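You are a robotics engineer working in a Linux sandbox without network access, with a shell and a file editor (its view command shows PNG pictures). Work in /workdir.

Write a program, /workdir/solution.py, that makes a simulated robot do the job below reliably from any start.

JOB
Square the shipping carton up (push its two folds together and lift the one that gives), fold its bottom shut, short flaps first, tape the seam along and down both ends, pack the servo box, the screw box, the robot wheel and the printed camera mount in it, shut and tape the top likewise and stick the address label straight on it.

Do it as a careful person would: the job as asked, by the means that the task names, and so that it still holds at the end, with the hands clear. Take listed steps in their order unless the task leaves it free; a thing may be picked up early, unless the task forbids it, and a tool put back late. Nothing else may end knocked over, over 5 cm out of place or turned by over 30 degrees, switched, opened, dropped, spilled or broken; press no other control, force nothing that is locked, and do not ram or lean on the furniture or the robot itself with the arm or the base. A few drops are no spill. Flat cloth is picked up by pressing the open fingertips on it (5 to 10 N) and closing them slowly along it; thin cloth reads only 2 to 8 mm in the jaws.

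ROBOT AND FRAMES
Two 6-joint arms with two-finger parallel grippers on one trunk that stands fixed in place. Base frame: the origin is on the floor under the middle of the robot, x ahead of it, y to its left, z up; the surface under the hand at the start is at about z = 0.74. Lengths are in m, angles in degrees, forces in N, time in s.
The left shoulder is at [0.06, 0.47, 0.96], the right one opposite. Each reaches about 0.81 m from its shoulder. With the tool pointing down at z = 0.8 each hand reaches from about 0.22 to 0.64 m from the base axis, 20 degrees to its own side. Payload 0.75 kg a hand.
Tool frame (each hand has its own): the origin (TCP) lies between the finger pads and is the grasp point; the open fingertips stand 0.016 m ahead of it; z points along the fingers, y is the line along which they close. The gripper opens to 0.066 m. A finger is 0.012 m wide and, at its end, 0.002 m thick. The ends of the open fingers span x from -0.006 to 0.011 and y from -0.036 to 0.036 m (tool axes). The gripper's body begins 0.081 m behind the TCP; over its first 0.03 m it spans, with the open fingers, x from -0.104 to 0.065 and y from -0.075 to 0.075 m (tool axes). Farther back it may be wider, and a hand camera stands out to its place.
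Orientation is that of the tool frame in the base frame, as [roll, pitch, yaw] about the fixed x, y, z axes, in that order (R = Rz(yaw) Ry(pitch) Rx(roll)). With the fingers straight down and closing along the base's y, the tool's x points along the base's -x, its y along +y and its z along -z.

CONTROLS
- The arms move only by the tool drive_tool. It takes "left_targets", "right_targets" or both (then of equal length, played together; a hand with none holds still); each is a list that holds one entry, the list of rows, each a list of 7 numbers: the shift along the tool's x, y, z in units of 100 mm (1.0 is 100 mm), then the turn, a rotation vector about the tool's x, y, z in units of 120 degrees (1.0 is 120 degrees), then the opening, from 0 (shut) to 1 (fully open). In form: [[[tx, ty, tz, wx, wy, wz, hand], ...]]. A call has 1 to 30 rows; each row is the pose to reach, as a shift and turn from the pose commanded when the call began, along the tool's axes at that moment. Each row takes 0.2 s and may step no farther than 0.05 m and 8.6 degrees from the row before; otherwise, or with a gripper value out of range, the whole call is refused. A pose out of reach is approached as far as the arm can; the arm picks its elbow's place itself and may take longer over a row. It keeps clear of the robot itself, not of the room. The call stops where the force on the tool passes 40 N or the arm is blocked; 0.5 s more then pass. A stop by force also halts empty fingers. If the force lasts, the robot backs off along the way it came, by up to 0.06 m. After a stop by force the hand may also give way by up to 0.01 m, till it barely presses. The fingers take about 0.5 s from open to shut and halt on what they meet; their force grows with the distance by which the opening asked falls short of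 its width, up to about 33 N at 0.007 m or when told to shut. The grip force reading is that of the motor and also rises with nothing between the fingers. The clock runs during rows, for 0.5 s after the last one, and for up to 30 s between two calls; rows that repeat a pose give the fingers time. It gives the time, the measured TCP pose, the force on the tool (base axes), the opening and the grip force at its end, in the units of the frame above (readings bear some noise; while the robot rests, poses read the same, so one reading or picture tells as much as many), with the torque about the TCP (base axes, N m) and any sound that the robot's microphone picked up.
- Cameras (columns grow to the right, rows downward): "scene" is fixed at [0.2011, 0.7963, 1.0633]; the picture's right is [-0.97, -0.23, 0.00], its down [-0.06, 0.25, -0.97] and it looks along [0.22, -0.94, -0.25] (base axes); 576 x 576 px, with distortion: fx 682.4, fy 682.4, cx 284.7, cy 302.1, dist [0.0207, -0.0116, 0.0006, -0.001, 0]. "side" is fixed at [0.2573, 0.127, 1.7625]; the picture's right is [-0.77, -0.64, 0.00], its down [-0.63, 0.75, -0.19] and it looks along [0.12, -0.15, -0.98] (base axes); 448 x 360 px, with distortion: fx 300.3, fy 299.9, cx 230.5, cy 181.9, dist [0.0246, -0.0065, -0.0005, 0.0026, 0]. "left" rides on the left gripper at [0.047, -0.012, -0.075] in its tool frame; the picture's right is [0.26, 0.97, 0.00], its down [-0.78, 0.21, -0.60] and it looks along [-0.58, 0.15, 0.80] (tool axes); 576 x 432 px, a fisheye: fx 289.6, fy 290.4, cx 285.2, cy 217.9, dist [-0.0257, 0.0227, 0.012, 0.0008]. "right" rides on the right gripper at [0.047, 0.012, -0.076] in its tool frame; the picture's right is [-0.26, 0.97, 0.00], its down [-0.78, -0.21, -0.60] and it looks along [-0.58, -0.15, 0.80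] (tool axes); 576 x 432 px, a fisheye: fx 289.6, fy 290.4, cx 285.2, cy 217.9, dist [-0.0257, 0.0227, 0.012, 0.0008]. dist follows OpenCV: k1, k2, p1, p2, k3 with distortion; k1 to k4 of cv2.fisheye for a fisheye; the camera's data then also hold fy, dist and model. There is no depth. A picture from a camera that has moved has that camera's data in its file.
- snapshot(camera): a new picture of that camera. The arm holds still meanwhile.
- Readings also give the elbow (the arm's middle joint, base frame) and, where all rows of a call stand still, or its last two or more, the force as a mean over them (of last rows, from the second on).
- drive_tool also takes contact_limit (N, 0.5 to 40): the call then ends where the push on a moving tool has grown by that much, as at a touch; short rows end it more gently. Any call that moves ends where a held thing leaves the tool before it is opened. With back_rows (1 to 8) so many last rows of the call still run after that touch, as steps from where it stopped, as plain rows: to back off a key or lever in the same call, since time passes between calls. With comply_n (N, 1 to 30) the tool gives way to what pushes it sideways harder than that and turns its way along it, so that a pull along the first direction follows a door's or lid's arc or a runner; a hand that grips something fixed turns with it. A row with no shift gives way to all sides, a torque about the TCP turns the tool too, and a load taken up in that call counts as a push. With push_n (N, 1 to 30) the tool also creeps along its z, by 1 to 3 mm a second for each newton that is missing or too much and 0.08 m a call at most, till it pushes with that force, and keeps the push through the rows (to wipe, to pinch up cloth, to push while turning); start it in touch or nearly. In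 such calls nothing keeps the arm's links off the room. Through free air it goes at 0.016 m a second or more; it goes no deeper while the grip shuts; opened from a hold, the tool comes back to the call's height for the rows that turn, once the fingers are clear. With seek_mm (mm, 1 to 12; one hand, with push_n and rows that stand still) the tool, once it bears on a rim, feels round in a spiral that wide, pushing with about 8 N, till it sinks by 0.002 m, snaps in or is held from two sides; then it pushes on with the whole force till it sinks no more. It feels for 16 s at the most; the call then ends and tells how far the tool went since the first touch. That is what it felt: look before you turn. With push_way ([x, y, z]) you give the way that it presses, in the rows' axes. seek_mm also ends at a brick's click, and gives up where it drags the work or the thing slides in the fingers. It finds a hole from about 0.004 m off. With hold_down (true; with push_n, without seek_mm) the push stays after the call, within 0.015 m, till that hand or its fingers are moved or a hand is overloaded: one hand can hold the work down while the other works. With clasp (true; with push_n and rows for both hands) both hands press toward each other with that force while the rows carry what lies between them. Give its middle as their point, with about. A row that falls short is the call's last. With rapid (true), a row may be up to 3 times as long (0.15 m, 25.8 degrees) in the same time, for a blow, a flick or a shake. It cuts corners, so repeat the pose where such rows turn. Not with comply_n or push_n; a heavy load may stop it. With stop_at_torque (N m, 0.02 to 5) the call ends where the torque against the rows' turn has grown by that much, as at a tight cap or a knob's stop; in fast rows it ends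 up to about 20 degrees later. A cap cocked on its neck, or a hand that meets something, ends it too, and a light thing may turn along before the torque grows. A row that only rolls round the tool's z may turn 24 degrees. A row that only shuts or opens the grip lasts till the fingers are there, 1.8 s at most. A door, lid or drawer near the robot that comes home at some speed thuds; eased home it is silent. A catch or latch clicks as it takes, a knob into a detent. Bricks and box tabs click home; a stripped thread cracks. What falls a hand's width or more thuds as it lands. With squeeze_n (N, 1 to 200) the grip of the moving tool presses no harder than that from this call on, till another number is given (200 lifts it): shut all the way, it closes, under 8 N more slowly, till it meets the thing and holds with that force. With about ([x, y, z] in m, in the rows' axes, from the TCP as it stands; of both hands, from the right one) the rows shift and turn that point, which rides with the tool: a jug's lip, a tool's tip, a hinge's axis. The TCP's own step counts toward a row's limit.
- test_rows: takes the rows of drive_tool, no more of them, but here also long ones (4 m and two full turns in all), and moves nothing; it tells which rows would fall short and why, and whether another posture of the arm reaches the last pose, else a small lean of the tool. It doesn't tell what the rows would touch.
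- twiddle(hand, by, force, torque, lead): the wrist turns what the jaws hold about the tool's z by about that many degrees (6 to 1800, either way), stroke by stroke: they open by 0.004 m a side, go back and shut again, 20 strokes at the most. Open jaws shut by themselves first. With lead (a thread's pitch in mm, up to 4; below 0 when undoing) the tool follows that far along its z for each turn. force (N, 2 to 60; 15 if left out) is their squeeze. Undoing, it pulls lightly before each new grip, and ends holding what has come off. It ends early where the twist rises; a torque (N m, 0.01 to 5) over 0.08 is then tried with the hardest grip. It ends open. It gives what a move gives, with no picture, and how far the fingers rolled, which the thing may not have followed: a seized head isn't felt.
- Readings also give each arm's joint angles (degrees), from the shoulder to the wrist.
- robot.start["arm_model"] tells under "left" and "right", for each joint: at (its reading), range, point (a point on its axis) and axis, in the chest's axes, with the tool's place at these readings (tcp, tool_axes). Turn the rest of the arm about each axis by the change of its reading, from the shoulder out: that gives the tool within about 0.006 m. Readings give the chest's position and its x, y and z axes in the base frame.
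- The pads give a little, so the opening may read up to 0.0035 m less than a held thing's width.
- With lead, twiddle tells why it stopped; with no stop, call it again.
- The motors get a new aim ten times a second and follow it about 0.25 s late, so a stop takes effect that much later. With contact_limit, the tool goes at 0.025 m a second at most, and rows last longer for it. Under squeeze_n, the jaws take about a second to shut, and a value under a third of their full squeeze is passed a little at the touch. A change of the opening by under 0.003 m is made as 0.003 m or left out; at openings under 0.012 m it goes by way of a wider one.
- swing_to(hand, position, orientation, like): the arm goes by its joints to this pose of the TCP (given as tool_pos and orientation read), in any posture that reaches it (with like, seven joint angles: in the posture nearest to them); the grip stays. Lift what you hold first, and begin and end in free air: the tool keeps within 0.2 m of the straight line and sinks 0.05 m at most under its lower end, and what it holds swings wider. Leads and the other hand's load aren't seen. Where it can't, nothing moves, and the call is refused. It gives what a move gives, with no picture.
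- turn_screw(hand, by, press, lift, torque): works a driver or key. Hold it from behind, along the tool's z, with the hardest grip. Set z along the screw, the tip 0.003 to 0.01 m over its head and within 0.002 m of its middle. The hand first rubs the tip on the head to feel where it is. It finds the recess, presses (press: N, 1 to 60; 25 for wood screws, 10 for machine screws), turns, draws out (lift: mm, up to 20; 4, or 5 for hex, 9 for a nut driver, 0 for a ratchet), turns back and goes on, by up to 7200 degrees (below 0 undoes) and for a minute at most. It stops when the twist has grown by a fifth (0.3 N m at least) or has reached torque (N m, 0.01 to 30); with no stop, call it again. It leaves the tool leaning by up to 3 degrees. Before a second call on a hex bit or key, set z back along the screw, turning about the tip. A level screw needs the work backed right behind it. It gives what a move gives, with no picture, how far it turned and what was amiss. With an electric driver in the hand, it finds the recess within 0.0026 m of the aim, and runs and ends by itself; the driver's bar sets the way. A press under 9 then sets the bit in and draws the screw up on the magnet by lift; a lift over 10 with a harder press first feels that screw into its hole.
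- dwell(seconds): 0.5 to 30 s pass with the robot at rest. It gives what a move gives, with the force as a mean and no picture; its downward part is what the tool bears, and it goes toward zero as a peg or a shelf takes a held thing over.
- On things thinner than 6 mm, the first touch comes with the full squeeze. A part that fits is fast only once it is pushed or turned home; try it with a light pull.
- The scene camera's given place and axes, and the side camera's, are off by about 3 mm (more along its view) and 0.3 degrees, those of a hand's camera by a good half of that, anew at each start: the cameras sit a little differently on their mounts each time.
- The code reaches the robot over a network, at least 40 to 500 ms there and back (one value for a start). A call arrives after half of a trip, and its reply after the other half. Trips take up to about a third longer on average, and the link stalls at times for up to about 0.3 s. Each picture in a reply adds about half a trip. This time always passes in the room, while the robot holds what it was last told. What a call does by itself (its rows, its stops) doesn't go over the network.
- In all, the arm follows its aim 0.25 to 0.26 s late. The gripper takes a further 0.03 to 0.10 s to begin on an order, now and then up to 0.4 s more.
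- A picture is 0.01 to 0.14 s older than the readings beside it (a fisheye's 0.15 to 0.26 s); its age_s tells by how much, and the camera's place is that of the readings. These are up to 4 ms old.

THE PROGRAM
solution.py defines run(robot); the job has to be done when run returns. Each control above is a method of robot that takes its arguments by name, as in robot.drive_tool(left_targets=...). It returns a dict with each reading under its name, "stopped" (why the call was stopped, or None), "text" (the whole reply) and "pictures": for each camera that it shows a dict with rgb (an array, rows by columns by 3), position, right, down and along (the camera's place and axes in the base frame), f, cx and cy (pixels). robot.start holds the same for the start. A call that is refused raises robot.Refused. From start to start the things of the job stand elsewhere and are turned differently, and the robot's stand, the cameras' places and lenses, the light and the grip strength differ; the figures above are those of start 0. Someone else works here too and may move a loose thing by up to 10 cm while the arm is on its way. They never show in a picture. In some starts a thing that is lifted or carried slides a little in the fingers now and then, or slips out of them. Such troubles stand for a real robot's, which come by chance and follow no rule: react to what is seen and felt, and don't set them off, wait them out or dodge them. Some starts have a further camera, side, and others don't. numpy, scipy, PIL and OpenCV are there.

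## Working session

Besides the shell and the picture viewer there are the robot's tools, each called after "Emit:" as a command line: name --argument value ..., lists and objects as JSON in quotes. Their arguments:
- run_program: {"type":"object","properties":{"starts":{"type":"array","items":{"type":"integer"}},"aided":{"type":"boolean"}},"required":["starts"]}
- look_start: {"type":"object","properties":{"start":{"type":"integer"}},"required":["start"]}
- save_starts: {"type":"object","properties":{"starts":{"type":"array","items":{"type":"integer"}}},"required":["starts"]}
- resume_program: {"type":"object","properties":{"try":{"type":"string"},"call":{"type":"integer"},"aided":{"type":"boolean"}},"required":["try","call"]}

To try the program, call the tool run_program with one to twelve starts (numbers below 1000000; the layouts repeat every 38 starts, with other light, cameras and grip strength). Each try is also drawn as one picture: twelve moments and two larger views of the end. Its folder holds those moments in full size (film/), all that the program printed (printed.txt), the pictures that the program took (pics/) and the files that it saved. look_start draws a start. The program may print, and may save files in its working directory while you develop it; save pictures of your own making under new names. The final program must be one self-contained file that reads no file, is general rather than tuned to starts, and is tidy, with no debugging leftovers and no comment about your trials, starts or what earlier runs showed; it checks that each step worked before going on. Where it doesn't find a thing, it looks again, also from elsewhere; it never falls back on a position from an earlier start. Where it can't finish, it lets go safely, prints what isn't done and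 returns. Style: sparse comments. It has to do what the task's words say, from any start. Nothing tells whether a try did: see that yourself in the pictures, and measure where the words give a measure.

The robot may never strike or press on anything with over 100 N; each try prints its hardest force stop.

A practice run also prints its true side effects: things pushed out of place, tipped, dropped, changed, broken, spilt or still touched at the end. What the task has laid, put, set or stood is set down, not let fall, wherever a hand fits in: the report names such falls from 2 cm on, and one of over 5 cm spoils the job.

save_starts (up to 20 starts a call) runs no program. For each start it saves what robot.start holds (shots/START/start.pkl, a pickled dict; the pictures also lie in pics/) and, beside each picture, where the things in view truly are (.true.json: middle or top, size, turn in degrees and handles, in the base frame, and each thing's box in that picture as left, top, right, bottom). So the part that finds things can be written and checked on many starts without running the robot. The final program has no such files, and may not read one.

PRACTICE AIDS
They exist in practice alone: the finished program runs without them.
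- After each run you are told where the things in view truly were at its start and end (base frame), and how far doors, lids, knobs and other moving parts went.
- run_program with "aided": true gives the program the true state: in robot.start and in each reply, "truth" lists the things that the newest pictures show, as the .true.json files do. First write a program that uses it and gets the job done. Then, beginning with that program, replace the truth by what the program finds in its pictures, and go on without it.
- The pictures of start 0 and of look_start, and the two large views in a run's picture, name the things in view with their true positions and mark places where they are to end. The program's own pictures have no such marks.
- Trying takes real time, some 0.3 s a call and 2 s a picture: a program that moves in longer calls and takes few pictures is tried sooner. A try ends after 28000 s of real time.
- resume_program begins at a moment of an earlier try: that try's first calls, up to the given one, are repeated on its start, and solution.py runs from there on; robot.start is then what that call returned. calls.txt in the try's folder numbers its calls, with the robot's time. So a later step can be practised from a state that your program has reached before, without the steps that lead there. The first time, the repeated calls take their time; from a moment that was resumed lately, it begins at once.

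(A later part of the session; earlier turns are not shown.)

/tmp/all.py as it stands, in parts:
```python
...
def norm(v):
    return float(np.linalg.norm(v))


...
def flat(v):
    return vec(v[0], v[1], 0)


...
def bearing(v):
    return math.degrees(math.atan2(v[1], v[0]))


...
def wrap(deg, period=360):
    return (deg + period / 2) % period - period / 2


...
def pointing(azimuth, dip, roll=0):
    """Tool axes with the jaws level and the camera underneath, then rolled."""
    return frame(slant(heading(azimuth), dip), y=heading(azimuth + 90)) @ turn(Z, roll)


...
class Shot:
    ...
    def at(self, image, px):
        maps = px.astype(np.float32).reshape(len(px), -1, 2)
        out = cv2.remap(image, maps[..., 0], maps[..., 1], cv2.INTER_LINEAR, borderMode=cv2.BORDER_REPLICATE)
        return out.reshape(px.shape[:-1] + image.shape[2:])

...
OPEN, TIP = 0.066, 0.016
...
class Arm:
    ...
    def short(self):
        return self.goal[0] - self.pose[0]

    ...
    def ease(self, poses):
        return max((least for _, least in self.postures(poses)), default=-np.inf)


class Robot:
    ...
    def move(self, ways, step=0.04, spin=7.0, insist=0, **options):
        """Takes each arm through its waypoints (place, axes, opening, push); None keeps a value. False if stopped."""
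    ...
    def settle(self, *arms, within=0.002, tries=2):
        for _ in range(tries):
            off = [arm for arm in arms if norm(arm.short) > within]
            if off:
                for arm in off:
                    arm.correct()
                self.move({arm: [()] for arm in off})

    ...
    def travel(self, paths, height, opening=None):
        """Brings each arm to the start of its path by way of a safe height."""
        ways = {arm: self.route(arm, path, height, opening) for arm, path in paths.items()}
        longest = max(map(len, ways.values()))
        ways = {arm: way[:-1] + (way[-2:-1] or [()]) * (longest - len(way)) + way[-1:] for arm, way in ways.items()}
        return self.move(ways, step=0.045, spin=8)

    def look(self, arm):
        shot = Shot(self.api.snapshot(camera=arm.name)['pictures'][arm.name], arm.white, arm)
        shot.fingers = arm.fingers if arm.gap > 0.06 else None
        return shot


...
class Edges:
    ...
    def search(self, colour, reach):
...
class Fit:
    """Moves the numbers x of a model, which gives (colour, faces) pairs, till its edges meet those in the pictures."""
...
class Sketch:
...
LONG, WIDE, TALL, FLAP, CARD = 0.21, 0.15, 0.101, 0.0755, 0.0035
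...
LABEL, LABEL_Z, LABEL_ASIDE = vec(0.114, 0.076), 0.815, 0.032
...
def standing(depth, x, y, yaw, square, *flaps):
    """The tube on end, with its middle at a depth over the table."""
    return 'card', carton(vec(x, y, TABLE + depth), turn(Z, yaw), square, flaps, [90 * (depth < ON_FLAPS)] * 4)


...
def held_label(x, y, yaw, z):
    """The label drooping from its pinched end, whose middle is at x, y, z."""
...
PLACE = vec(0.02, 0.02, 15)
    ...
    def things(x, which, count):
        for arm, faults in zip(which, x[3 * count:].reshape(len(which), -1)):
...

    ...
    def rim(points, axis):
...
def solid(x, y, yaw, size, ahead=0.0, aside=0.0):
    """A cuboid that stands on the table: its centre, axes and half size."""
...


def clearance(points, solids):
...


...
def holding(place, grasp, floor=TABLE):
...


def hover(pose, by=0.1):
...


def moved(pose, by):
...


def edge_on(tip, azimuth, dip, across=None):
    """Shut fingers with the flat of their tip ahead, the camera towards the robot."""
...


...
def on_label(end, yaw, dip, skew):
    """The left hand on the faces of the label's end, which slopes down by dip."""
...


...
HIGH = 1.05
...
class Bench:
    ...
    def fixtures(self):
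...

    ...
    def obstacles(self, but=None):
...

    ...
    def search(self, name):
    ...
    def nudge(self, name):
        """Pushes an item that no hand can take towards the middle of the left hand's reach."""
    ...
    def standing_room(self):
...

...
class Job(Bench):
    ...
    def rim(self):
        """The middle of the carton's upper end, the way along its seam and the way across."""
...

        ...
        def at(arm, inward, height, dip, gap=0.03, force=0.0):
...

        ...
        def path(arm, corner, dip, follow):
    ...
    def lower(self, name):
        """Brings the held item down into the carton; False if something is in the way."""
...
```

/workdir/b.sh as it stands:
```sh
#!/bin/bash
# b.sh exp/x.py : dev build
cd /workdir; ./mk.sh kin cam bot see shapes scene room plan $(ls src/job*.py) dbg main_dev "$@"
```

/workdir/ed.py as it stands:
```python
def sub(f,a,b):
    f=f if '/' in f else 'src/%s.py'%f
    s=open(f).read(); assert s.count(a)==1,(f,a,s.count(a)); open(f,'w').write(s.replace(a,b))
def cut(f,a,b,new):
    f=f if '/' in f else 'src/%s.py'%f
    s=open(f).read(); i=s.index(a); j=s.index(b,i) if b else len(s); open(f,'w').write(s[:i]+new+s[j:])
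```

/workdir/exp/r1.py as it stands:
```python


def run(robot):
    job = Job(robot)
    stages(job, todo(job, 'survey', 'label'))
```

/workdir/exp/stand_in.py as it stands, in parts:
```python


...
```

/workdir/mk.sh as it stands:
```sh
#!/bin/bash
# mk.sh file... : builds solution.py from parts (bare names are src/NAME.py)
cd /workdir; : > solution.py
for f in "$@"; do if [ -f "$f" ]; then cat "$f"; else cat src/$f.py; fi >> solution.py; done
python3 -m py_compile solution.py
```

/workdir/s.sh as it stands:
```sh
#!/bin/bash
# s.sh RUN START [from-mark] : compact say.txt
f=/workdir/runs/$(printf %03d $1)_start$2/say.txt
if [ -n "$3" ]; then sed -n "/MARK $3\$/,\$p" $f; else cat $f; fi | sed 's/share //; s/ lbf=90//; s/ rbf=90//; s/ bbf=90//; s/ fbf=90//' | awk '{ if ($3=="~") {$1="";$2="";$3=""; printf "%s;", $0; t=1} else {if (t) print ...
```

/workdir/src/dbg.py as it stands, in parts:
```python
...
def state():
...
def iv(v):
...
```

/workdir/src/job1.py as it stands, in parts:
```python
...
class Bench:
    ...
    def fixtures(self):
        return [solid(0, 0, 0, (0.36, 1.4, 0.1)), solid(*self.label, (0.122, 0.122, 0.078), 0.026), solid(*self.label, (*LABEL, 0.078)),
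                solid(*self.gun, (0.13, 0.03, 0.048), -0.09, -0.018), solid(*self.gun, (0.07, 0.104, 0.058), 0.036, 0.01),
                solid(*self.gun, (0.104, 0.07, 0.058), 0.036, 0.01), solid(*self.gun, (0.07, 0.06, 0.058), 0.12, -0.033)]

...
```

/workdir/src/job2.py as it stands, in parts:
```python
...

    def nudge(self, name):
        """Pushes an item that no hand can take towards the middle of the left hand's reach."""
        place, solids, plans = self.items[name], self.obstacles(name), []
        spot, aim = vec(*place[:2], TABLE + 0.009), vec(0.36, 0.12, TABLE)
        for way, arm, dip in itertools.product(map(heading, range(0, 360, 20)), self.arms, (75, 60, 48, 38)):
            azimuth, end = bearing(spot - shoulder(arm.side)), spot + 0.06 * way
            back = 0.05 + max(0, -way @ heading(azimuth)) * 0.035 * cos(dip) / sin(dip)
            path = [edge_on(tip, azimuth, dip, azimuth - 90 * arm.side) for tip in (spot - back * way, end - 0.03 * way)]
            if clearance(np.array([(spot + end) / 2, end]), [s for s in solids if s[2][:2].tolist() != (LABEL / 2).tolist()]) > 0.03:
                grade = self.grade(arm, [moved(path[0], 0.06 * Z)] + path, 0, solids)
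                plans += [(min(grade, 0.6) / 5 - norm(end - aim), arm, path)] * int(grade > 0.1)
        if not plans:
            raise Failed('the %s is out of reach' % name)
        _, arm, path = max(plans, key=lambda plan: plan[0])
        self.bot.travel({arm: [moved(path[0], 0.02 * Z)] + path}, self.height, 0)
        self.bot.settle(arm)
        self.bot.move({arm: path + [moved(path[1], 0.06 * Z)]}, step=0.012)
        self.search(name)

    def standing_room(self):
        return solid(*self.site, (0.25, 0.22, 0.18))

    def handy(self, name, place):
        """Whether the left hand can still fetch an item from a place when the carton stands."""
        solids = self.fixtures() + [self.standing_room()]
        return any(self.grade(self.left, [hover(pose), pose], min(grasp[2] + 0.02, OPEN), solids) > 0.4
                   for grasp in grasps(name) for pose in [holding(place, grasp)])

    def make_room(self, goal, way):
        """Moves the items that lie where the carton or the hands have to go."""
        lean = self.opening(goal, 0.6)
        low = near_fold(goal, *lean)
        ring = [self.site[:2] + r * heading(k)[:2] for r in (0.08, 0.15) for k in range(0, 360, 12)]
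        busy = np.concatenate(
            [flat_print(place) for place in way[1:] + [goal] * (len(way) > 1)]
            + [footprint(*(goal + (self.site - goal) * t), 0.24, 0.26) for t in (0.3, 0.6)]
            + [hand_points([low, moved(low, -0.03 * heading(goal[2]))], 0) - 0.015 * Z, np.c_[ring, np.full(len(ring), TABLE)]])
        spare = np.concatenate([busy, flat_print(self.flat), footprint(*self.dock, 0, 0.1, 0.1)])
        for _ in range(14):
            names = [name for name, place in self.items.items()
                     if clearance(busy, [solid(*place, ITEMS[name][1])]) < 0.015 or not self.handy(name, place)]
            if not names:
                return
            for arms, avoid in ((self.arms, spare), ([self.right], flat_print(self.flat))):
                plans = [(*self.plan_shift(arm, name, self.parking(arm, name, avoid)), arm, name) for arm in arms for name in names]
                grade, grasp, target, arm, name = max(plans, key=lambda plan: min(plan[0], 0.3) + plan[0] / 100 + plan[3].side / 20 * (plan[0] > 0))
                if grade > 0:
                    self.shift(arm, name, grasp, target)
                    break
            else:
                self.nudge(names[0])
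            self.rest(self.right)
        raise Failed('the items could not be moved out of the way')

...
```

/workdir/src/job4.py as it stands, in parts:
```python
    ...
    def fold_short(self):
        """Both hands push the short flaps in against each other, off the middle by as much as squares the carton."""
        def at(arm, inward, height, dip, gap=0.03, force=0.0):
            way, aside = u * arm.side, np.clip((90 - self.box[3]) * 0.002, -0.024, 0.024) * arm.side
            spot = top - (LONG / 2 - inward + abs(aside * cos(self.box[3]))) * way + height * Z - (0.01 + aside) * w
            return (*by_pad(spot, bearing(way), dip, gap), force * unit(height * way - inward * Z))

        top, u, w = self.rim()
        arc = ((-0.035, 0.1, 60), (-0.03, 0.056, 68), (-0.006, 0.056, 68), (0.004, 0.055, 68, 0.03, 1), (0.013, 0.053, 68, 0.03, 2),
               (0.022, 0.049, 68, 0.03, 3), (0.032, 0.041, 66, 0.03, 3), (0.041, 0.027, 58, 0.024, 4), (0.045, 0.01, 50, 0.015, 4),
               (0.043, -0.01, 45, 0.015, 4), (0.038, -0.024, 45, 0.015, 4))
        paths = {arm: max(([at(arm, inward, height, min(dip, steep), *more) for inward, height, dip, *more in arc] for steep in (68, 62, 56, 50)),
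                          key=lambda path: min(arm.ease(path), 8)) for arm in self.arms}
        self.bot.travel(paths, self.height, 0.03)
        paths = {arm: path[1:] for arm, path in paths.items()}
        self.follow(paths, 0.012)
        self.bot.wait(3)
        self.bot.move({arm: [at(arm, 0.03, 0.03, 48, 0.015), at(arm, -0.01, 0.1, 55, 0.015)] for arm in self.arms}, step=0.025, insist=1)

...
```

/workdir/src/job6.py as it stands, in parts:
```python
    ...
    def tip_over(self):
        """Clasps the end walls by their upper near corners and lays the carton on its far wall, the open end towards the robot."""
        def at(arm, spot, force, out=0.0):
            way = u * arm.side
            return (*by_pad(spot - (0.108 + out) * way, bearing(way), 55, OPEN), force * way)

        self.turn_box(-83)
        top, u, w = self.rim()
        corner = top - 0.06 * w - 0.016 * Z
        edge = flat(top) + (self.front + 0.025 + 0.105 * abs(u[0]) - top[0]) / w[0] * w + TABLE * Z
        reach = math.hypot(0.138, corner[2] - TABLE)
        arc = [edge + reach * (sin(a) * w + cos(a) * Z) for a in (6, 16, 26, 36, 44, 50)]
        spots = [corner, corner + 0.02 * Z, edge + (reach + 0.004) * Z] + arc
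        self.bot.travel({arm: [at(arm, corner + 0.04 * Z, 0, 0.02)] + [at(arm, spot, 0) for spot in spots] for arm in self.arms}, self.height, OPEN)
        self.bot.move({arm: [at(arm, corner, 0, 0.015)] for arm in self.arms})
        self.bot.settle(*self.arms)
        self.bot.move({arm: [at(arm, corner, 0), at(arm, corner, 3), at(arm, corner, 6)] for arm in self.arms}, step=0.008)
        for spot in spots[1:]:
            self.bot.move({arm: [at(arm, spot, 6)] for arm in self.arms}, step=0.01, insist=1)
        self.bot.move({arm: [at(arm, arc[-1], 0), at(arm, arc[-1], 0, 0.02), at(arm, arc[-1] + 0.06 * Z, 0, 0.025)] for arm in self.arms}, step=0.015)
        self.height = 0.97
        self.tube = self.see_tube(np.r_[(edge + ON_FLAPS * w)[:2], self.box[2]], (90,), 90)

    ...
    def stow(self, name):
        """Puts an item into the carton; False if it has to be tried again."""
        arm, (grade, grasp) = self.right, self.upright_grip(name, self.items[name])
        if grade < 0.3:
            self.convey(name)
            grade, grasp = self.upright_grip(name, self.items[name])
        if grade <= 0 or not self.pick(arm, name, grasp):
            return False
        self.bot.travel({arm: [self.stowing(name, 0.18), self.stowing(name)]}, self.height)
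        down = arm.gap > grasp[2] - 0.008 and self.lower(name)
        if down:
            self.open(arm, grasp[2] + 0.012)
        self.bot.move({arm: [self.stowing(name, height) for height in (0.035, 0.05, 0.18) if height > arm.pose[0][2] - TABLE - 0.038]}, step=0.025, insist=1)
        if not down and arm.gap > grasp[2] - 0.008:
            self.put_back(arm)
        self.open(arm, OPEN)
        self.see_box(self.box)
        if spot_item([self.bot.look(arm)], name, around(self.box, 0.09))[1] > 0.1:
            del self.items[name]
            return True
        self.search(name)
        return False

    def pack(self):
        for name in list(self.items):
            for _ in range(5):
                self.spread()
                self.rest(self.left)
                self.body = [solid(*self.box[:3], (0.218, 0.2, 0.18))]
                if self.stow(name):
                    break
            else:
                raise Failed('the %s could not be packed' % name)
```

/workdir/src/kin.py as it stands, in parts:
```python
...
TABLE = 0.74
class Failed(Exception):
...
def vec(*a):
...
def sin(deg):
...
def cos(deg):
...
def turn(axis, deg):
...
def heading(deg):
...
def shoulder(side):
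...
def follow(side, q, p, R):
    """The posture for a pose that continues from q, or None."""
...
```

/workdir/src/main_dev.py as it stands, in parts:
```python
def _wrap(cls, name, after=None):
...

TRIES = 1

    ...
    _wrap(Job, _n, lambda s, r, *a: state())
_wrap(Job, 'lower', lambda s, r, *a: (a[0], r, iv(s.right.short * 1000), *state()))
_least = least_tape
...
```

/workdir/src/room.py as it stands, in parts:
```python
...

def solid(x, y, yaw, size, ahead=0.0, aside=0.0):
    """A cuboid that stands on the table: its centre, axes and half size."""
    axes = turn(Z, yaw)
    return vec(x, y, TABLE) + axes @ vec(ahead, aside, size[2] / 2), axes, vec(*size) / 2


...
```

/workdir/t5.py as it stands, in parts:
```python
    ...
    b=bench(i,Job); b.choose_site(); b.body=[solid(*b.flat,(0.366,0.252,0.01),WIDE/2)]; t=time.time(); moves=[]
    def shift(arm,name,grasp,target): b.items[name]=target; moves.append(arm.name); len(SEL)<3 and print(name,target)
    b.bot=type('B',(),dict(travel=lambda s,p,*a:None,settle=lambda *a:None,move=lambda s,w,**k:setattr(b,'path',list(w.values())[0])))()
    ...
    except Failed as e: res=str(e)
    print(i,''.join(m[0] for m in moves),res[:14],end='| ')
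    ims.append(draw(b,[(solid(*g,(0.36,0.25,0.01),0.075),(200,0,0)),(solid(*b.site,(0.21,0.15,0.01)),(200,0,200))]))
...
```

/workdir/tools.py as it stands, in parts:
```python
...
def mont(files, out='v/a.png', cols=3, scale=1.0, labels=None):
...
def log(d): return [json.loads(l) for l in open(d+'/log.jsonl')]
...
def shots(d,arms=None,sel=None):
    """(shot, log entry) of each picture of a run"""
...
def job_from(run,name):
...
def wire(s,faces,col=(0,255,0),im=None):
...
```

```bash
cd /workdir; python3 - <<'E'
from ed import *
cut('job4',"        top, u, w = self.rim()\n        arc = ((-0.035","        self.follow(paths, 0.012)",'''        def path(arm, steep):
            flap = min(self.box[6 + arm.side], 0)
            astride = 0.072 * sin(flap) - 0.02
            arc = ((astride, 0.1, 62, 0.044), (astride, 0.072 * cos(flap) - 0.016, 68, 0.044), (-0.006, 0.056, 68, 0.036),
                   (0.004, 0.055, 68, 0.03, 1), (0.013, 0.053, 68, 0.03, 2), (0.022, 0.049, 68, 0.03, 3), (0.032, 0.041, 66, 0.03, 3),
                   (0.041, 0.027, 58, 0.024, 4), (0.045, 0.01, 50, 0.015, 4), (0.043, -0.01, 45, 0.015, 4), (0.038, -0.024, 45, 0.015, 4))
            return [at(arm, inward, height, min(dip, steep), *more) for inward, height, dip, *more in arc]

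        top, u, w = self.rim()
        paths = {arm: max((path(arm, steep) for steep in (68, 62, 56, 50)), key=lambda path: min(arm.ease(path), 8)) for arm in self.arms}
        self.bot.travel(paths, self.height, 0.044)
        self.bot.settle(*self.arms, within=0.003, tries=1)
        paths = {arm: path[1:] for arm, path in paths.items()}
''')
E
cat t12.py; grep -n "^LEFT\|^TABLE\|LEFT, RIGHT" src/kin.py
```

```text
from t11 import *
D=pickle.load(open('boxes.pkl','rb')); bad=0; t=time.time()
for d,k,depth,x,tr,c,yaw in D:
    ss=load(d,k); m=lambda *x: standing(depth,*x)
    for g in ((0,0,0,0),(90,90,90,90)):
        y=swung(ss,m,np.r_[x[:4],g]); e=y[4:]-tr
        if np.nanmax(np.abs(e[[0,2]] if min(tr[0],tr[2])>30 else e))>8: bad+=1; print(d[5:],k,g[0],y[4:].round(),tr.round())
print(bad,(time.time()-t)/len(D)/2)
11:LEFT, RIGHT = 1, -1
12:TABLE = 0.74
```

```bash
cd /workdir; cat src/job7.py; W=200 ./s.sh 70 1 sealed2
```

```text
    def plan_label(self):
        """The left hand's skew against the label, and its way onto the loose end and off the feeder."""
        def grade(skew, path):
            laying = [on_label(aim - back * u + up * Z, bearing(u), dip, skew) for back, up, dip in ((0, 0.075, 20), (0.06, 0.01, 25))]
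            return min(self.grade(self.left, path, 0.03, [solid(*self.box[:3], (0.218, 0.158, 0.106))]), self.left.ease(laying) / 12, 0.7)

        (x, y, yaw), (top, u, w) = self.label, self.rim()
        way, aim = heading(yaw), top - 0.045 * u - LABEL_ASIDE * w
        end = vec(x, y, LABEL_Z + 0.002) - LABEL[0] / 2 * way
        steps = (0.032, 0.03), (0.03, 0.005), (0, 0), (0.01, 0.03), (0.035, 0.09)
        return max(((skew, [on_label(end - back * way + up * Z, yaw, dip, skew) for back, up in steps])
                    for skew in (0, -15, 15, -30, 30, -45) for dip in (20, 27, 34)), key=lambda plan: grade(*plan))

    def take_label(self):
        """Pinches the label's loose end and peels it off the feeder; gives the hand's skew against it."""
        arm = self.left
        self.rest(self.right)
        for wide in (1.0, 1.3, 1.0):
            found = find_label(self.watch(vec(*self.label[:2], LABEL_Z), [arm], wide), around(self.label, 0.16))
            if found is not None and norm((found - self.label) * (1, 1, 0.002)) < 0.012:
                break
            self.label = self.label if found is None else found
        else:
            raise Failed('the label is not on its feeder')
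        skew, path = self.plan_label()
        self.bot.travel({arm: path}, self.height, 0.024)
        self.bot.move({arm: path[1:2]})
        self.bot.settle(arm)
        self.bot.move({arm: path[2:3]}, step=0.015)
        self.bot.settle(arm, within=0.003, tries=1)
        self.bot.grip(arm, 0, squeeze_n=15)
        self.bot.wait(0.5)
        self.bot.move({arm: path[3:]}, step=0.012, insist=2)
        return skew

    def smoothing(self, along, gap, height=0.0, push=FREE):
        top, u, w = self.rim()
        return (*by_tip(top + along * u - LABEL_ASIDE * w + (height + 0.002) * Z, pointing(bearing(-u), 65)), gap, push)

    def lay_label(self, skew):
        """Lines the held label up over the near flap, lays it down and presses its far end on; False if the hand is empty."""
        def at(back, up, dip=20, gap=0.0):
            return (*on_label(end - back * u + up * Z, yaw, dip, skew), gap)

        left, right, (top, u, w) = self.left, self.right, self.rim()
        end = aim = top - 0.045 * u - LABEL_ASIDE * w + 0.002 * Z
        yaw = bearing(u)
        self.bot.travel({right: [(aim + 0.18 * u + 0.17 * Z, pointing(bearing(-u), 55))]}, HIGH, OPEN)
        self.bot.travel({left: [at(0, 0.075), at(0.014, 0.006, 25), at(0.07, 0.012, 25)]}, 0.97)
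        for _ in range(4):
            self.bot.settle(left)
            guess = np.r_[aim[:2], bearing(u), aim[2] + 0.075]
            fit = Fit([self.bot.look(right)], lambda x: [held_label(*x)], guess, (0.012, 0.012, 10, 0.005), (24, 16, 10, 6, 4, 3))
            if fit.share < 0.3:
                return False
            off = guess - fit.x
            if norm(off[:3] * (1, 1, 0.002)) < 0.004:
                break
            end, yaw = end + flat(off), yaw + off[2]
            self.bot.move({left: [at(0, 0.075)]})
        for pose in (at(0, 0.052), at(0.003, 0.035), at(0.007, 0.02, 22), at(0.01, 0.007, 25)):
            self.bot.move({left: [pose]}, step=0.01)
            left.correct(0.5)
        self.bot.travel({right: [self.smoothing(0.045, 0.04, 0.03), self.smoothing(0, 0.04)]}, 0.9, 0.04)
        self.bot.settle(right)
        for along in (0.045, 0.015):
            self.bot.move({right: [self.smoothing(along, 0.04, 0.008), self.smoothing(along, 0.04, 0, -6 * Z), ()]}, step=0.012)
            if along > 0.02:
                self.bot.move({right: [self.smoothing(along, 0.04, 0.008)]})
        self.bot.move({left: [at(0.01, 0.011, 25, 0.014)] * 3 + [at(0.06, 0.011, 25, 0.014), at(0.09, 0.08, 35, OPEN)]}, step=0.01, insist=2, squeeze_n=200)
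        return True

    def smooth_label(self):
        """The left hand steadies the carton while the right hand strokes the label from end to end."""
        top, u, w = self.rim()
        steady = [(*by_tip(top - 0.088 * u + 0.04 * w + up * Z, pointing(bearing(u), 50)), 0.03, -force * Z) for up, force in ((0.04, 0), (0.002, 0), (0.002, 12))]
        self.bot.travel({self.left: steady}, 0.9, 0.03)
        self.bot.move({self.left: steady}, step=0.015)
        for gap in (0.052, 0.018):
            for end in (-0.052, 0.052):
                self.bot.move({self.right: [self.smoothing(self.right.goal[0] @ u - top @ u - 0.007, None, 0.012), self.smoothing(0, gap, 0.012), (),
                                            self.smoothing(0, gap, 0, -5 * Z), self.smoothing(end, gap, 0, 2 * np.sign(end) * u - 5 * Z)]}, step=0.012)
        self.bot.move({self.left: steady[::-1], self.right: [self.smoothing(0.052, 0.018), self.smoothing(0.052, 0.018, 0.05)]}, step=0.02)

    def stick_label(self):
        for _ in range(3):
            skew = self.take_label()
            if self.lay_label(skew):
                self.smooth_label()
                shots, (top, u, w) = self.see_box(self.box), self.rim()
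                fit = Fit(shots, lambda x: [label(*x, top[2] + 0.002)], np.r_[(top - LABEL_ASIDE * w)[:2], bearing(u)], PLACE, (20, 12, 6, 4, 3))
                if fit.share < 0.5 or abs(fit.x[2] - bearing(u)) > 6:
                    raise Failed('the label does not lie straight')
                return
            self.bot.grip(self.left, OPEN, squeeze_n=200)
        raise Failed('the label could not be taken')

    def let_go(self):
        """Lays down what the hands hold and takes them clear."""
        if self.right.weight:
            self.lay_gun()
        for arm in self.arms:
            if arm in self.held:
                self.put_back(arm)
        self.bot.move({arm: [(None, None, None, FREE), highest(arm, *arm.goal, arm.goal[0][2] + 0.06)] for arm in self.arms},
                      step=0.02, insist=1, squeeze_n=200)
        self.rest(*self.arms)
1122 #753 MARK sealed2
1150 #765 take_label 0 label -406,142,30 yaw -84 [0.844, 0.903]
1192 #792 lay_label True label -5,-32,2 yaw -8 [0.844, 0.846]
1214 #800 smooth_label None label -6,-32,2 yaw -8 [0.844, 0.846]
1217 #803 fit 374,-130,-103,88,87,89,91,98 0.89 (450,-145,792 -102) btf=90 ftf=90 ltf=90 lw=92 rtf=90
1217 #803 FAILED Failed('the label does not lie straight')
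```

```bash
cd /workdir; python3 - <<'E'
from t3 import *
d='runs/070_start1'; j=job_from('070_start1','sealed2'); top,u,w=j.rim(); aim=top-0.045*u-LABEL_ASIDE*w+0.002*Z; print(j.box.round(3))
L=[l for l in log(d) if l['pic']]; k=[i for i,l in enumerate(L) if 765<l['n']<792 and l['pic']==['right']]; ims=[]
for s,l in shots(d,sel=k):
    guess=np.r_[aim[:2],bearing(u),aim[2]+0.075]; fit=Fit([s],lambda x:[held_label(*x)],guess,(0.012,0.012,10,0.005),(24,16,10,6,4,3))
    T=things([l]); print(l['n'],(fit.x-guess).round(3),round(fit.share,2),'true yaw',round(wrap(T['address label']['yaw']-T['shipping carton']['yaw']-90,180),1))
    ims.append(wire(s,held_label(*fit.x)[1])[:300,100:500])
for l in log(d):
    if 770<=l['n']<=792 and not l['pic']:
        T=things([l]); print(l['n'],round(wrap(T['address label']['yaw']-T['shipping carton']['yaw']-90,180),1),round(T['shipping carton']['yaw'],1),T['address label']['foot_top_z'],end='|')
mont(ims,'v/a.png',4,1.0)
E
```

```text
[  0.377  -0.141 -94.616  88.022  87.247  89.003  91.444  92.211]
771 [ 0.004 -0.001 -1.58   0.002] 0.89 true yaw -2.0
773 [-0.006 -0.002  4.593  0.001] 0.48 true yaw 0.0
777 [ 0.005  0.001 -3.928 -0.   ] 0.9 true yaw -5.0
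780 [-0.011 -0.002  7.52   0.003] 0.42 true yaw -1.0
770 -2.0 -94.0 [0.864, 0.922]|772 0.0 -94.0 [0.861, 0.922]|774 -4.0 -94.0 [0.866, 0.923]|775 -5.0 -94.0 [0.864, 0.923]|776 -5.0 -94.0 [0.861, 0.921]|778 -1.0 -94.0 [0.863, 0.921]|779 -1.0 -94.0 [0.864, 0.923]|781 -8.0 -94.0 [0.859, 0.922]|782 -8.0 -94.0 [0.845, 0.901]|783 -8.0 -94.0 [0.844, 0.881]|784 -8.0 -94.0 [0.845, 0.864]|785 -8.0 -94.0 [0.844, 0.86]|786 -8.0 -94.0 [0.844, 0.86]|787 -7.0 -95.0 [0.844, 0.86]|788 -7.0 -95.0 [0.844, 0.86]|789 -8.0 -95.0 [0.844, 0.86]|790 -8.0 -95.0 [0.844, 0.86]|791 -8.0 -95.0 [0.844, 0.846]|
```

View /workdir/v/a.png

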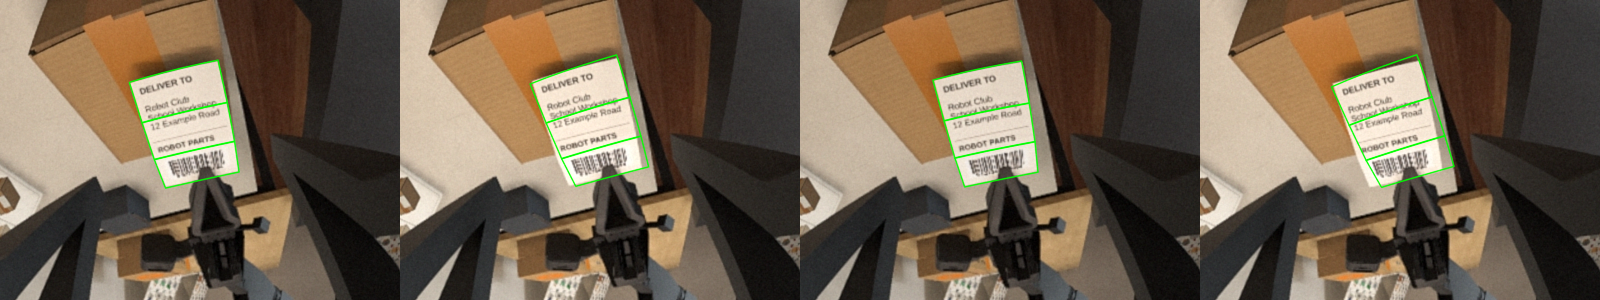

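```bash
cd /workdir; python3 - <<'E'
from ed import *
cut('job7','        def at(back, up, dip=20, gap=0.0):','        for pose in (at(0, 0.052)','''        def at(back, up, dip=20, gap=0.0):
            return (*on_label(end - back * u + up * Z, yaw, dip, skew), gap)

        left, right, (top, u, w) = self.left, self.right, self.rim()
        end = aim = top - 0.045 * u - 0.008 * w + 0.002 * Z
        yaw, guess = bearing(u), np.r_[aim[:2], bearing(u), aim[2] + 0.075]
        self.bot.travel({right: [(aim + 0.18 * u + 0.17 * Z, pointing(bearing(-u), 55))]}, HIGH, OPEN)
        self.bot.travel({left: [at(0, 0.075), at(0.014, 0.006, 25), at(0.07, 0.012, 25)]}, 0.97)
        for _ in range(4):
            self.bot.settle(left)
            shots = [self.bot.look(right)]
            fit = max((Fit(shots, lambda x: [held_label(*x)], guess + (0, 0, k, 0), (0.012, 0.012, 10, 0.005), (24, 16, 10, 6, 4, 3)[skip:])
                       for k in (0, -12, 12) for skip in (0, 2)), key=lambda fit: fit.share)
            if fit.share < 0.3:
                return False
            off = (guess - fit.x) * (1 if fit.share > 0.65 else 0.5)
            end, yaw = end + flat(off), yaw + off[2]
            if norm(off[:3] * (1, 1, 0.002)) < 0.005:
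                break
            self.bot.move({left: [at(0, 0.075)]})
        end = end + (0.008 - LABEL_ASIDE) * w
        self.bot.move({left: [at(0, 0.075)]})
        self.bot.settle(left)
''')
E
sed -i 's/g=b.choose_flat(); b.make_room(g); res=.*/g=b.choose_flat(); b.make_room(g,[g] if g is b.flat else b.plan_drag(g)[0]); res=""/; s/def shift(arm,name,grasp,target): b.items\[name\]=target; moves.append(arm.name)/def shift(arm,name,grasp,target): gr=b.grade(arm,[hover(holding(b.items[name],grasp)),holding(b.items[name],grasp)],min(grasp[2]+0.02,OPEN),b.obstacles(name)); b.items[name]=target; moves.append(arm.name[0]+("%.1f,%d"%(gr,grasp[1]))*(gr<0.5))/; s/m\[0\] for m in moves/m for m in moves/' t5.py; time python3 t5.py
```

```text
Traceback (most recent call last):
  File "/workdir/t5.py", line 12, in <module>
    g=b.choose_flat(); b.make_room(g,[g] if g is b.flat else b.plan_drag(g)[0]); res=""
                       ~~~~~~~~~~~^^^^^^^^^^^^^^^^^^^^^^^^^^^^^^^^^^^^^^^^^^^^^
  File "/tmp/all.py", line 1257, in make_room
    self.shift(arm, name, grasp, target)
    ~~~~~~~~~~^^^^^^^^^^^^^^^^^^^^^^^^^^
  File "/workdir/t5.py", line 6, in shift
    def shift(arm,name,grasp,target): gr=b.grade(arm,[hover(holding(b.items[name],grasp)),holding(b.items[name],grasp)],min(grasp[2]+0.02,OPEN),b.obstacles(name)); b.items[name]=target; moves.append(arm.name[0]+("%.1f,%d"%(gr,grasp[1]))*(gr<0.5)); len(SEL)<3 and print(name,target)
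                                                                                                                                                                                                                   ~~~~~~~~~~~~~~~~~~~~~~~~~^^~~~~~~~
TypeError: can't multiply sequence by non-int of type 'numpy.bool'

real	0m1.143s
user	0m1.312s
sys	0m0.028s
```

```bash
cd /workdir; sed -i 's/\*(gr<0.5))/*int(gr<0.5))/' t5.py; time python3 t5.py
```

```text
0 ll | 1 ll | 2 ll | 3 ll | 4 l | 5 llrl | 6 ll | 7 lllr | 8 llrl | 9 l | 10 l | 11 l | 12 ll | 13 l | 14 l | 15 l | 16 ll0.3,42 | 17 l | 18 l | 19 ll | 20 ll | 21 ll | 22 lnl | 23 l | 24  there is no ro| 25 l | 26 ll | 27 ll | 28 lrl | 29 lll | 30 ll0.1,90 | 31 ll | 32 l | 33 ll | 34 ll | 35 l | 36 lrl | 37 lll | 
real	0m31.812s
user	0m31.980s
sys	0m0.032s
```

```bash
cd /workdir; python3 - <<'E'
from ed import *
sub('room','''def solid(x, y, yaw, size, ahead=0.0, aside=0.0):
    """A cuboid that stands on the table: its centre, axes and half size."""
    axes = turn(Z, yaw)
    return vec(x, y, TABLE) + axes @ vec(ahead, aside, size[2] / 2), axes, vec(*size) / 2''','''def solid(x, y, yaw, size, ahead=0.0, aside=0.0, above=0.0):
    """An upright cuboid on or over the table: its centre, axes and half size."""
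    axes = turn(Z, yaw)
    return vec(x, y, TABLE) + axes @ vec(ahead, aside, above + size[2] / 2), axes, vec(*size) / 2''')
sub('job1',"solid(*self.label, (0.122, 0.122, 0.078), 0.026), solid(*self.label, (*LABEL, 0.078)),\n                ","solid(*self.label, (0.122, 0.122, 0.078), 0.026), solid(*self.label, (*LABEL, 0.028), above=0.05),\n                ")
cut('job2','    def nudge(','    def standing_room','''    def nudge(self, name):
        """Pushes an item that no hand can take to where one can."""
        place, solids, plans = self.items[name], self.obstacles(name), []
        spot = vec(*place[:2], TABLE + 0.009)
        for way in map(heading, range(0, 360, 20)):
            end = spot + 0.06 * way
            there = np.r_[end[:2], place[2]]
            if clearance(np.array([(spot + end) / 2, end]), solids) < 0.03 or end[0] < self.front + 0.04 or end[1] > self.end - 0.04:
                continue
            gain = 0.1 * self.handy(name, there) + 0.05 * self.graspable(self.right, name, there, solids) - norm(end[:2] - self.dock)
            for arm, dip in itertools.product(self.arms, (75, 60, 48, 38)):
                azimuth = bearing(spot - shoulder(arm.side))
                back = 0.05 + max(0, -way @ heading(azimuth)) * 0.035 * cos(dip) / sin(dip)
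                path = [edge_on(tip, azimuth, dip, azimuth - 90 * arm.side) for tip in (spot - back * way, spot, end - 0.03 * way)]
                grade = self.grade(arm, [moved(path[0], k * Z) for k in (0.06, 0.03)] + path, 0, solids)
                plans += [(min(grade, 0.7) / 4 + gain, arm, path)] * int(grade > 0.2)
        if not plans:
            raise Failed('the %s is out of reach' % name)
        _, arm, path = max(plans, key=lambda plan: plan[0])
        self.bot.travel({arm: [moved(path[0], 0.04 * Z)] + path}, self.height, 0)
        self.bot.settle(arm)
        self.bot.move({arm: [moved(path[0], 0.015 * Z)]}, step=0.012)
        self.bot.move({arm: path * int(arm.short[2] > -0.008) + [moved(path[-1] if arm.short[2] > -0.008 else path[0], 0.06 * Z)]}, step=0.012)
        self.search(name)

''')
sub('job2','''        self.bot.move({arm: path * int(arm.short[2] > -0.008) + [moved(path[-1] if arm.short[2] > -0.008 else path[0], 0.06 * Z)]}, step=0.012)
''','''        if arm.short[2] > -0.009:
            self.bot.move({arm: path + [moved(path[-1], 0.06 * Z)]}, step=0.012)
''')
cut('job2','    def handy(','    def make_room','''    def graspable(self, arm, name, place, solids):
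        return any(self.grade(arm, [hover(pose), pose], min(grasp[2] + 0.02, OPEN), solids) > 0.4
                   for grasp in grasps(name) for pose in [holding(place, grasp)])

    def handy(self, name, place):
        """Whether the left hand can still fetch an item from a place when the carton stands."""
        return self.graspable(self.left, name, place, self.fixtures() + [self.standing_room()])

''')
sub('job6',"self.body = [solid(*self.box[:3], (0.218, 0.2, 0.18))]","near, far = 0.082 - FLAP * np.sin(np.radians(self.box[4::2]))\n                self.body = [solid(*self.box[:3], (0.222, near + far, 0.18), 0, (far - near) / 2)]")
sub('job6','''        down = arm.gap > grasp[2] - 0.008 and self.lower(name)
''','''        fit = Fit([self.bot.look(arm)], lambda x: [standing(self.depth, *x)], self.box, np.r_[PLACE, 5, [10] * 4], (16, 10, 6, 4, 3))
        if fit.share > 0.5:
            self.box = fit.x
        down = arm.gap > grasp[2] - 0.008 and fit.share > 0.5 and self.lower(name)
''')
sub('main_dev',"_wrap(Job, 'lower', lambda s, r, *a: (a[0], r, iv(s.right.short * 1000), *state()))","_wrap(Job, 'lower', lambda s, r, *a: (a[0], r, iv(s.right.short * 1000), iv(s.box * np.r_[1000, 1000, np.ones(6)]), *state()))")
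E
grep -n "^def sin\|^def cos" -A2 src/kin.py; cat src/job5.py
```

```text
37:def sin(deg):
38-    return math.sin(math.radians(deg))
39-
--
41:def cos(deg):
42-    return math.cos(math.radians(deg))
43-

    def straddle(self, height=0.0, push=FREE):
        """The open left hand with a finger on each long flap."""
        top, u, w = self.rim()
        return (*by_tip(top - 0.062 * u + (height + 0.008) * Z, pointing(self.box[2], 50)), OPEN, push)

    def hold_shut(self):
        arm = self.left
        self.bot.travel({arm: [self.straddle(0.08), self.straddle()]}, self.height, OPEN)
        self.bot.move({arm: [self.straddle(0.055)]})
        self.bot.settle(arm)
        self.bot.move({arm: [self.straddle(0.03, -4 * Z), self.straddle(0.01, -12 * Z), self.straddle(0, -16 * Z)]}, step=0.01, insist=2)

    def gun_arc(self, rises):
        """The right hand on the handle while the gun leans by so many degrees on its nose."""
        a = heading(self.gun[2])
        p = vec(*self.gun[:2], GUN_Z) + turn(Z, self.gun[2]) @ GUN_GRIP
        return [(p + 0.23 * ((1 - cos(rise)) * a / 2 + sin(rise) * Z), pointing(self.gun[2], 75)) for rise in rises]

    def take_gun(self):
        """Lifts the gun by the end of its handle and lets it swing into line with the hand."""
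        arm = self.right
        for _ in range(4):
            (pose,) = self.gun_arc([0])
            self.bot.travel({arm: [moved(hover(pose, 0.16), 0.04 * heading(self.gun[2])), pose]}, self.height, OPEN)
            before, found = self.gun, find_gun([self.bot.look(arm)], around(self.gun, 0.14))
            if found is None:
                found = find_gun(sum(self.views(FARTHER[:1] + SURVEY[:1]).values(), []))
            self.gun = before if found is None else found
            if found is None or norm((found - before) * (1, 1, 0.002)) > 0.04:
                continue
            pose, *arc = self.gun_arc((0, 15, 30, 45, 60, 75))
            self.bot.move({arm: [(*hover(pose, 0.05), 0.05)]})
            self.bot.settle(arm)
            self.bot.move({arm: [pose]}, step=0.02)
            self.bot.settle(arm, tries=1)
            self.bot.grip(arm, 0, squeeze_n=200)
            if 0.012 < arm.gap < 0.028:
                hanging = arc[-1][0] + 0.04 * Z, pointing(self.gun[2], 90)
                self.bot.move({arm: [(*point, None, 2 * Z) for point in arc] + [moved(arc[-1], 0.04 * Z), hanging]}, step=0.025, insist=1)
                for squeeze in (20, 12, 8):
                    self.bot.grip(arm, 0, squeeze_n=squeeze)
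                self.bot.grip(arm, 0, squeeze_n=200)
                if arm.gap > 0.012:
                    arm.nose, arm.weight = ROLLER, 3.0
                    return self.bot.move({arm: [(None, None, None, FREE)]})
            self.release(arm, arm.goal, OPEN)
        raise Failed('the tape gun could not be taken')

    def lay_gun(self):
        arm = self.right
        arc = self.gun_arc((80, 68, 56, 44, 32, 20, 10, 4, 0))
        self.bot.travel({arm: [moved(arc[0], 0.03 * Z)] + arc}, 1.06)
        arm.nose, arm.weight = FREE, 0
        self.bot.move({arm: arc}, step=0.02, insist=1)
        self.release(arm, arc[-1], 0.05)

    def rolling(self, along, height, lean, play=0.0, push=FREE):
        """The right hand with the gun's roller at a place by the seam; play is how far its nose has yielded upwards in the grip."""
        top, u, w = self.rim()
        nose = self.right.nose + play * Y
        R = frame(slant(-u, lean), x=-w) @ spun(np.cross(unit(nose), unit(ROLLER)))
        return top + along * u + (height + 0.003) * Z - R @ nose, R, 0, push

    def see_roller(self, along=None):
        """Finds with the left camera how far the gun has swung aside; along is where its roller bears on the seam."""
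        arm, (top, u, w), shot = self.right, self.rim(), self.bot.look(self.left)
        p, R = arm.pose
        centre = p + R @ arm.nose
        if along is not None:
            centre = top + along * u + 0.015 * Z + (centre - top) @ w * w
        up, k = unit(np.cross(centre - shot.eye, w)), np.arange(-90, 91) / 1000
        tape = shot.at(shot.colour('tape'), shot.project(centre + k[:, None, None] * w + k[95:125, None] * up))
        bands = np.convolve(tape.mean(1), np.ones(55), 'same') / 48
        if bands.max() > 0.4:
            arm.nose = arm.nose + X * k[bands > bands.max() - 0.02].mean() / (R[:, 0] @ w)
        return bands.max() > 0.4

    def tape(self):
        """Tapes from the middle of the seam to its right end and down the wall, and cuts."""
        def roll(*where, step=0.012):
            self.bot.move({self.left: [self.straddle(0, hold)], arm: [moved(self.rolling(*where), aside * w)]}, step=step, insist=1)
            heard.append(self.bot.heard)

        def steer():
            return np.clip(aside + 0.7 * (arm.short @ w - aside), -0.02, 0.02)

        arm, (top, u, w), hold, aside, heard = self.right, self.rim(), -16 * Z, 0.0, []
        self.bot.travel({arm: [self.rolling(0.02, 0.07, 42), self.rolling(0, 0, 33, 0.034), self.rolling(0.122, -0.04, 4)]}, 1.15)
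        for height in (0.04, 0.026):
            if not self.see_roller():
                raise Failed('the tape gun is not to be seen')
            roll(-0.024, height, 40, step=0.03)
            self.bot.settle(arm)
        self.see_roller()
        roll(-0.024, 0.012, 40)
        for along, lean in ((-0.022, 34), (-0.008, 34), (0.01, 35), (0.03, 35), (0.05, 34), (0.07, 29), (0.086, 21), (0.098, 12)):
            roll(along, 0.012, lean, 0.034, 1.5 * u - 4.5 * Z)
            self.see_roller(along)
            aside = steer()
        hold = hold + 4 * u
        roll(0.108, 0.012, 5, 0, 2 * u)
        for out, low in ((0.128, -0.014), (0.136, -0.022)):
            roll(out, 0.01, 4, 0, 2 * u)
            wall, aside = 0.12, steer()
            roll(out + max(0, arm.short @ u), low, 3)
            for height in np.linspace(low, -0.039, 4):
                roll(wall, height, 3, 0, -6.5 * u)
                wall, aside = np.clip(wall - arm.short @ u, 0.106, 0.13), steer()
            if arm.short[2] > -0.006:
                break
        aside = 0.0
        roll(0.138, -0.045, 8, -0.02)
        roll(0.14, -0.038, 50, -0.02, step=0.03)
        self.bot.settle(arm)
        for out, lean, force in ((0.008, 51, 0), (0.002, 52, 4), (0, 53, 6), (0, 56, 6), (-0.003, 52, 8), (-0.003, 48, 8), (-0.005, 55, 9), (-0.005, 60, 9)):
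            roll(wall + out, -0.038, lean, -0.02, -force * u)
            if 'snap' in heard[-1]:
                break
        roll(0.16, -0.025, 54, -0.02, step=0.02)
        self.bot.move({self.left: [self.straddle(), self.straddle(0.08)]}, step=0.02, insist=1)

    def see_tape(self):
        """Whether the left and the right half of the seam are taped, each with its tail down the wall."""
        shots = self.see_box(self.flaps(90, 90, 90, 90), self.flaps(53, 90, 53, 90))
        top, u, w = self.rim()
        self.bot.travel({arm: [(top - 0.09 * way - 0.17 * slant(way, 38), pointing(bearing(way), 52))]
                         for arm, way in ((self.left, u), (self.right, -u))}, self.height, OPEN)
        shots += [self.bot.look(arm) for arm in self.arms]
        return [min(self.box[4::2]) > 72 and least_tape(shots, top + 0.003 * Z, end * u, w) > 0.12 for end in (-1, 1)]

    def seal(self):
        """Tapes one half of the seam, turns the carton round and tapes the other."""
        left = right = False
        for _ in range(5):
            self.turn_box(-93, right)
            self.hold_shut()
            self.take_gun()
            self.tape()
            self.lay_gun()
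            left, right = self.see_tape()
            if left and right:
                return
        raise Failed('the seam could not be taped')
```

```bash
cd /workdir; sed -i 's/^TRIES = 1/TRIES = 3/' src/main_dev.py; ./b.sh exp/stand_in.py exp/r1.py
```

```text
(no output)
```

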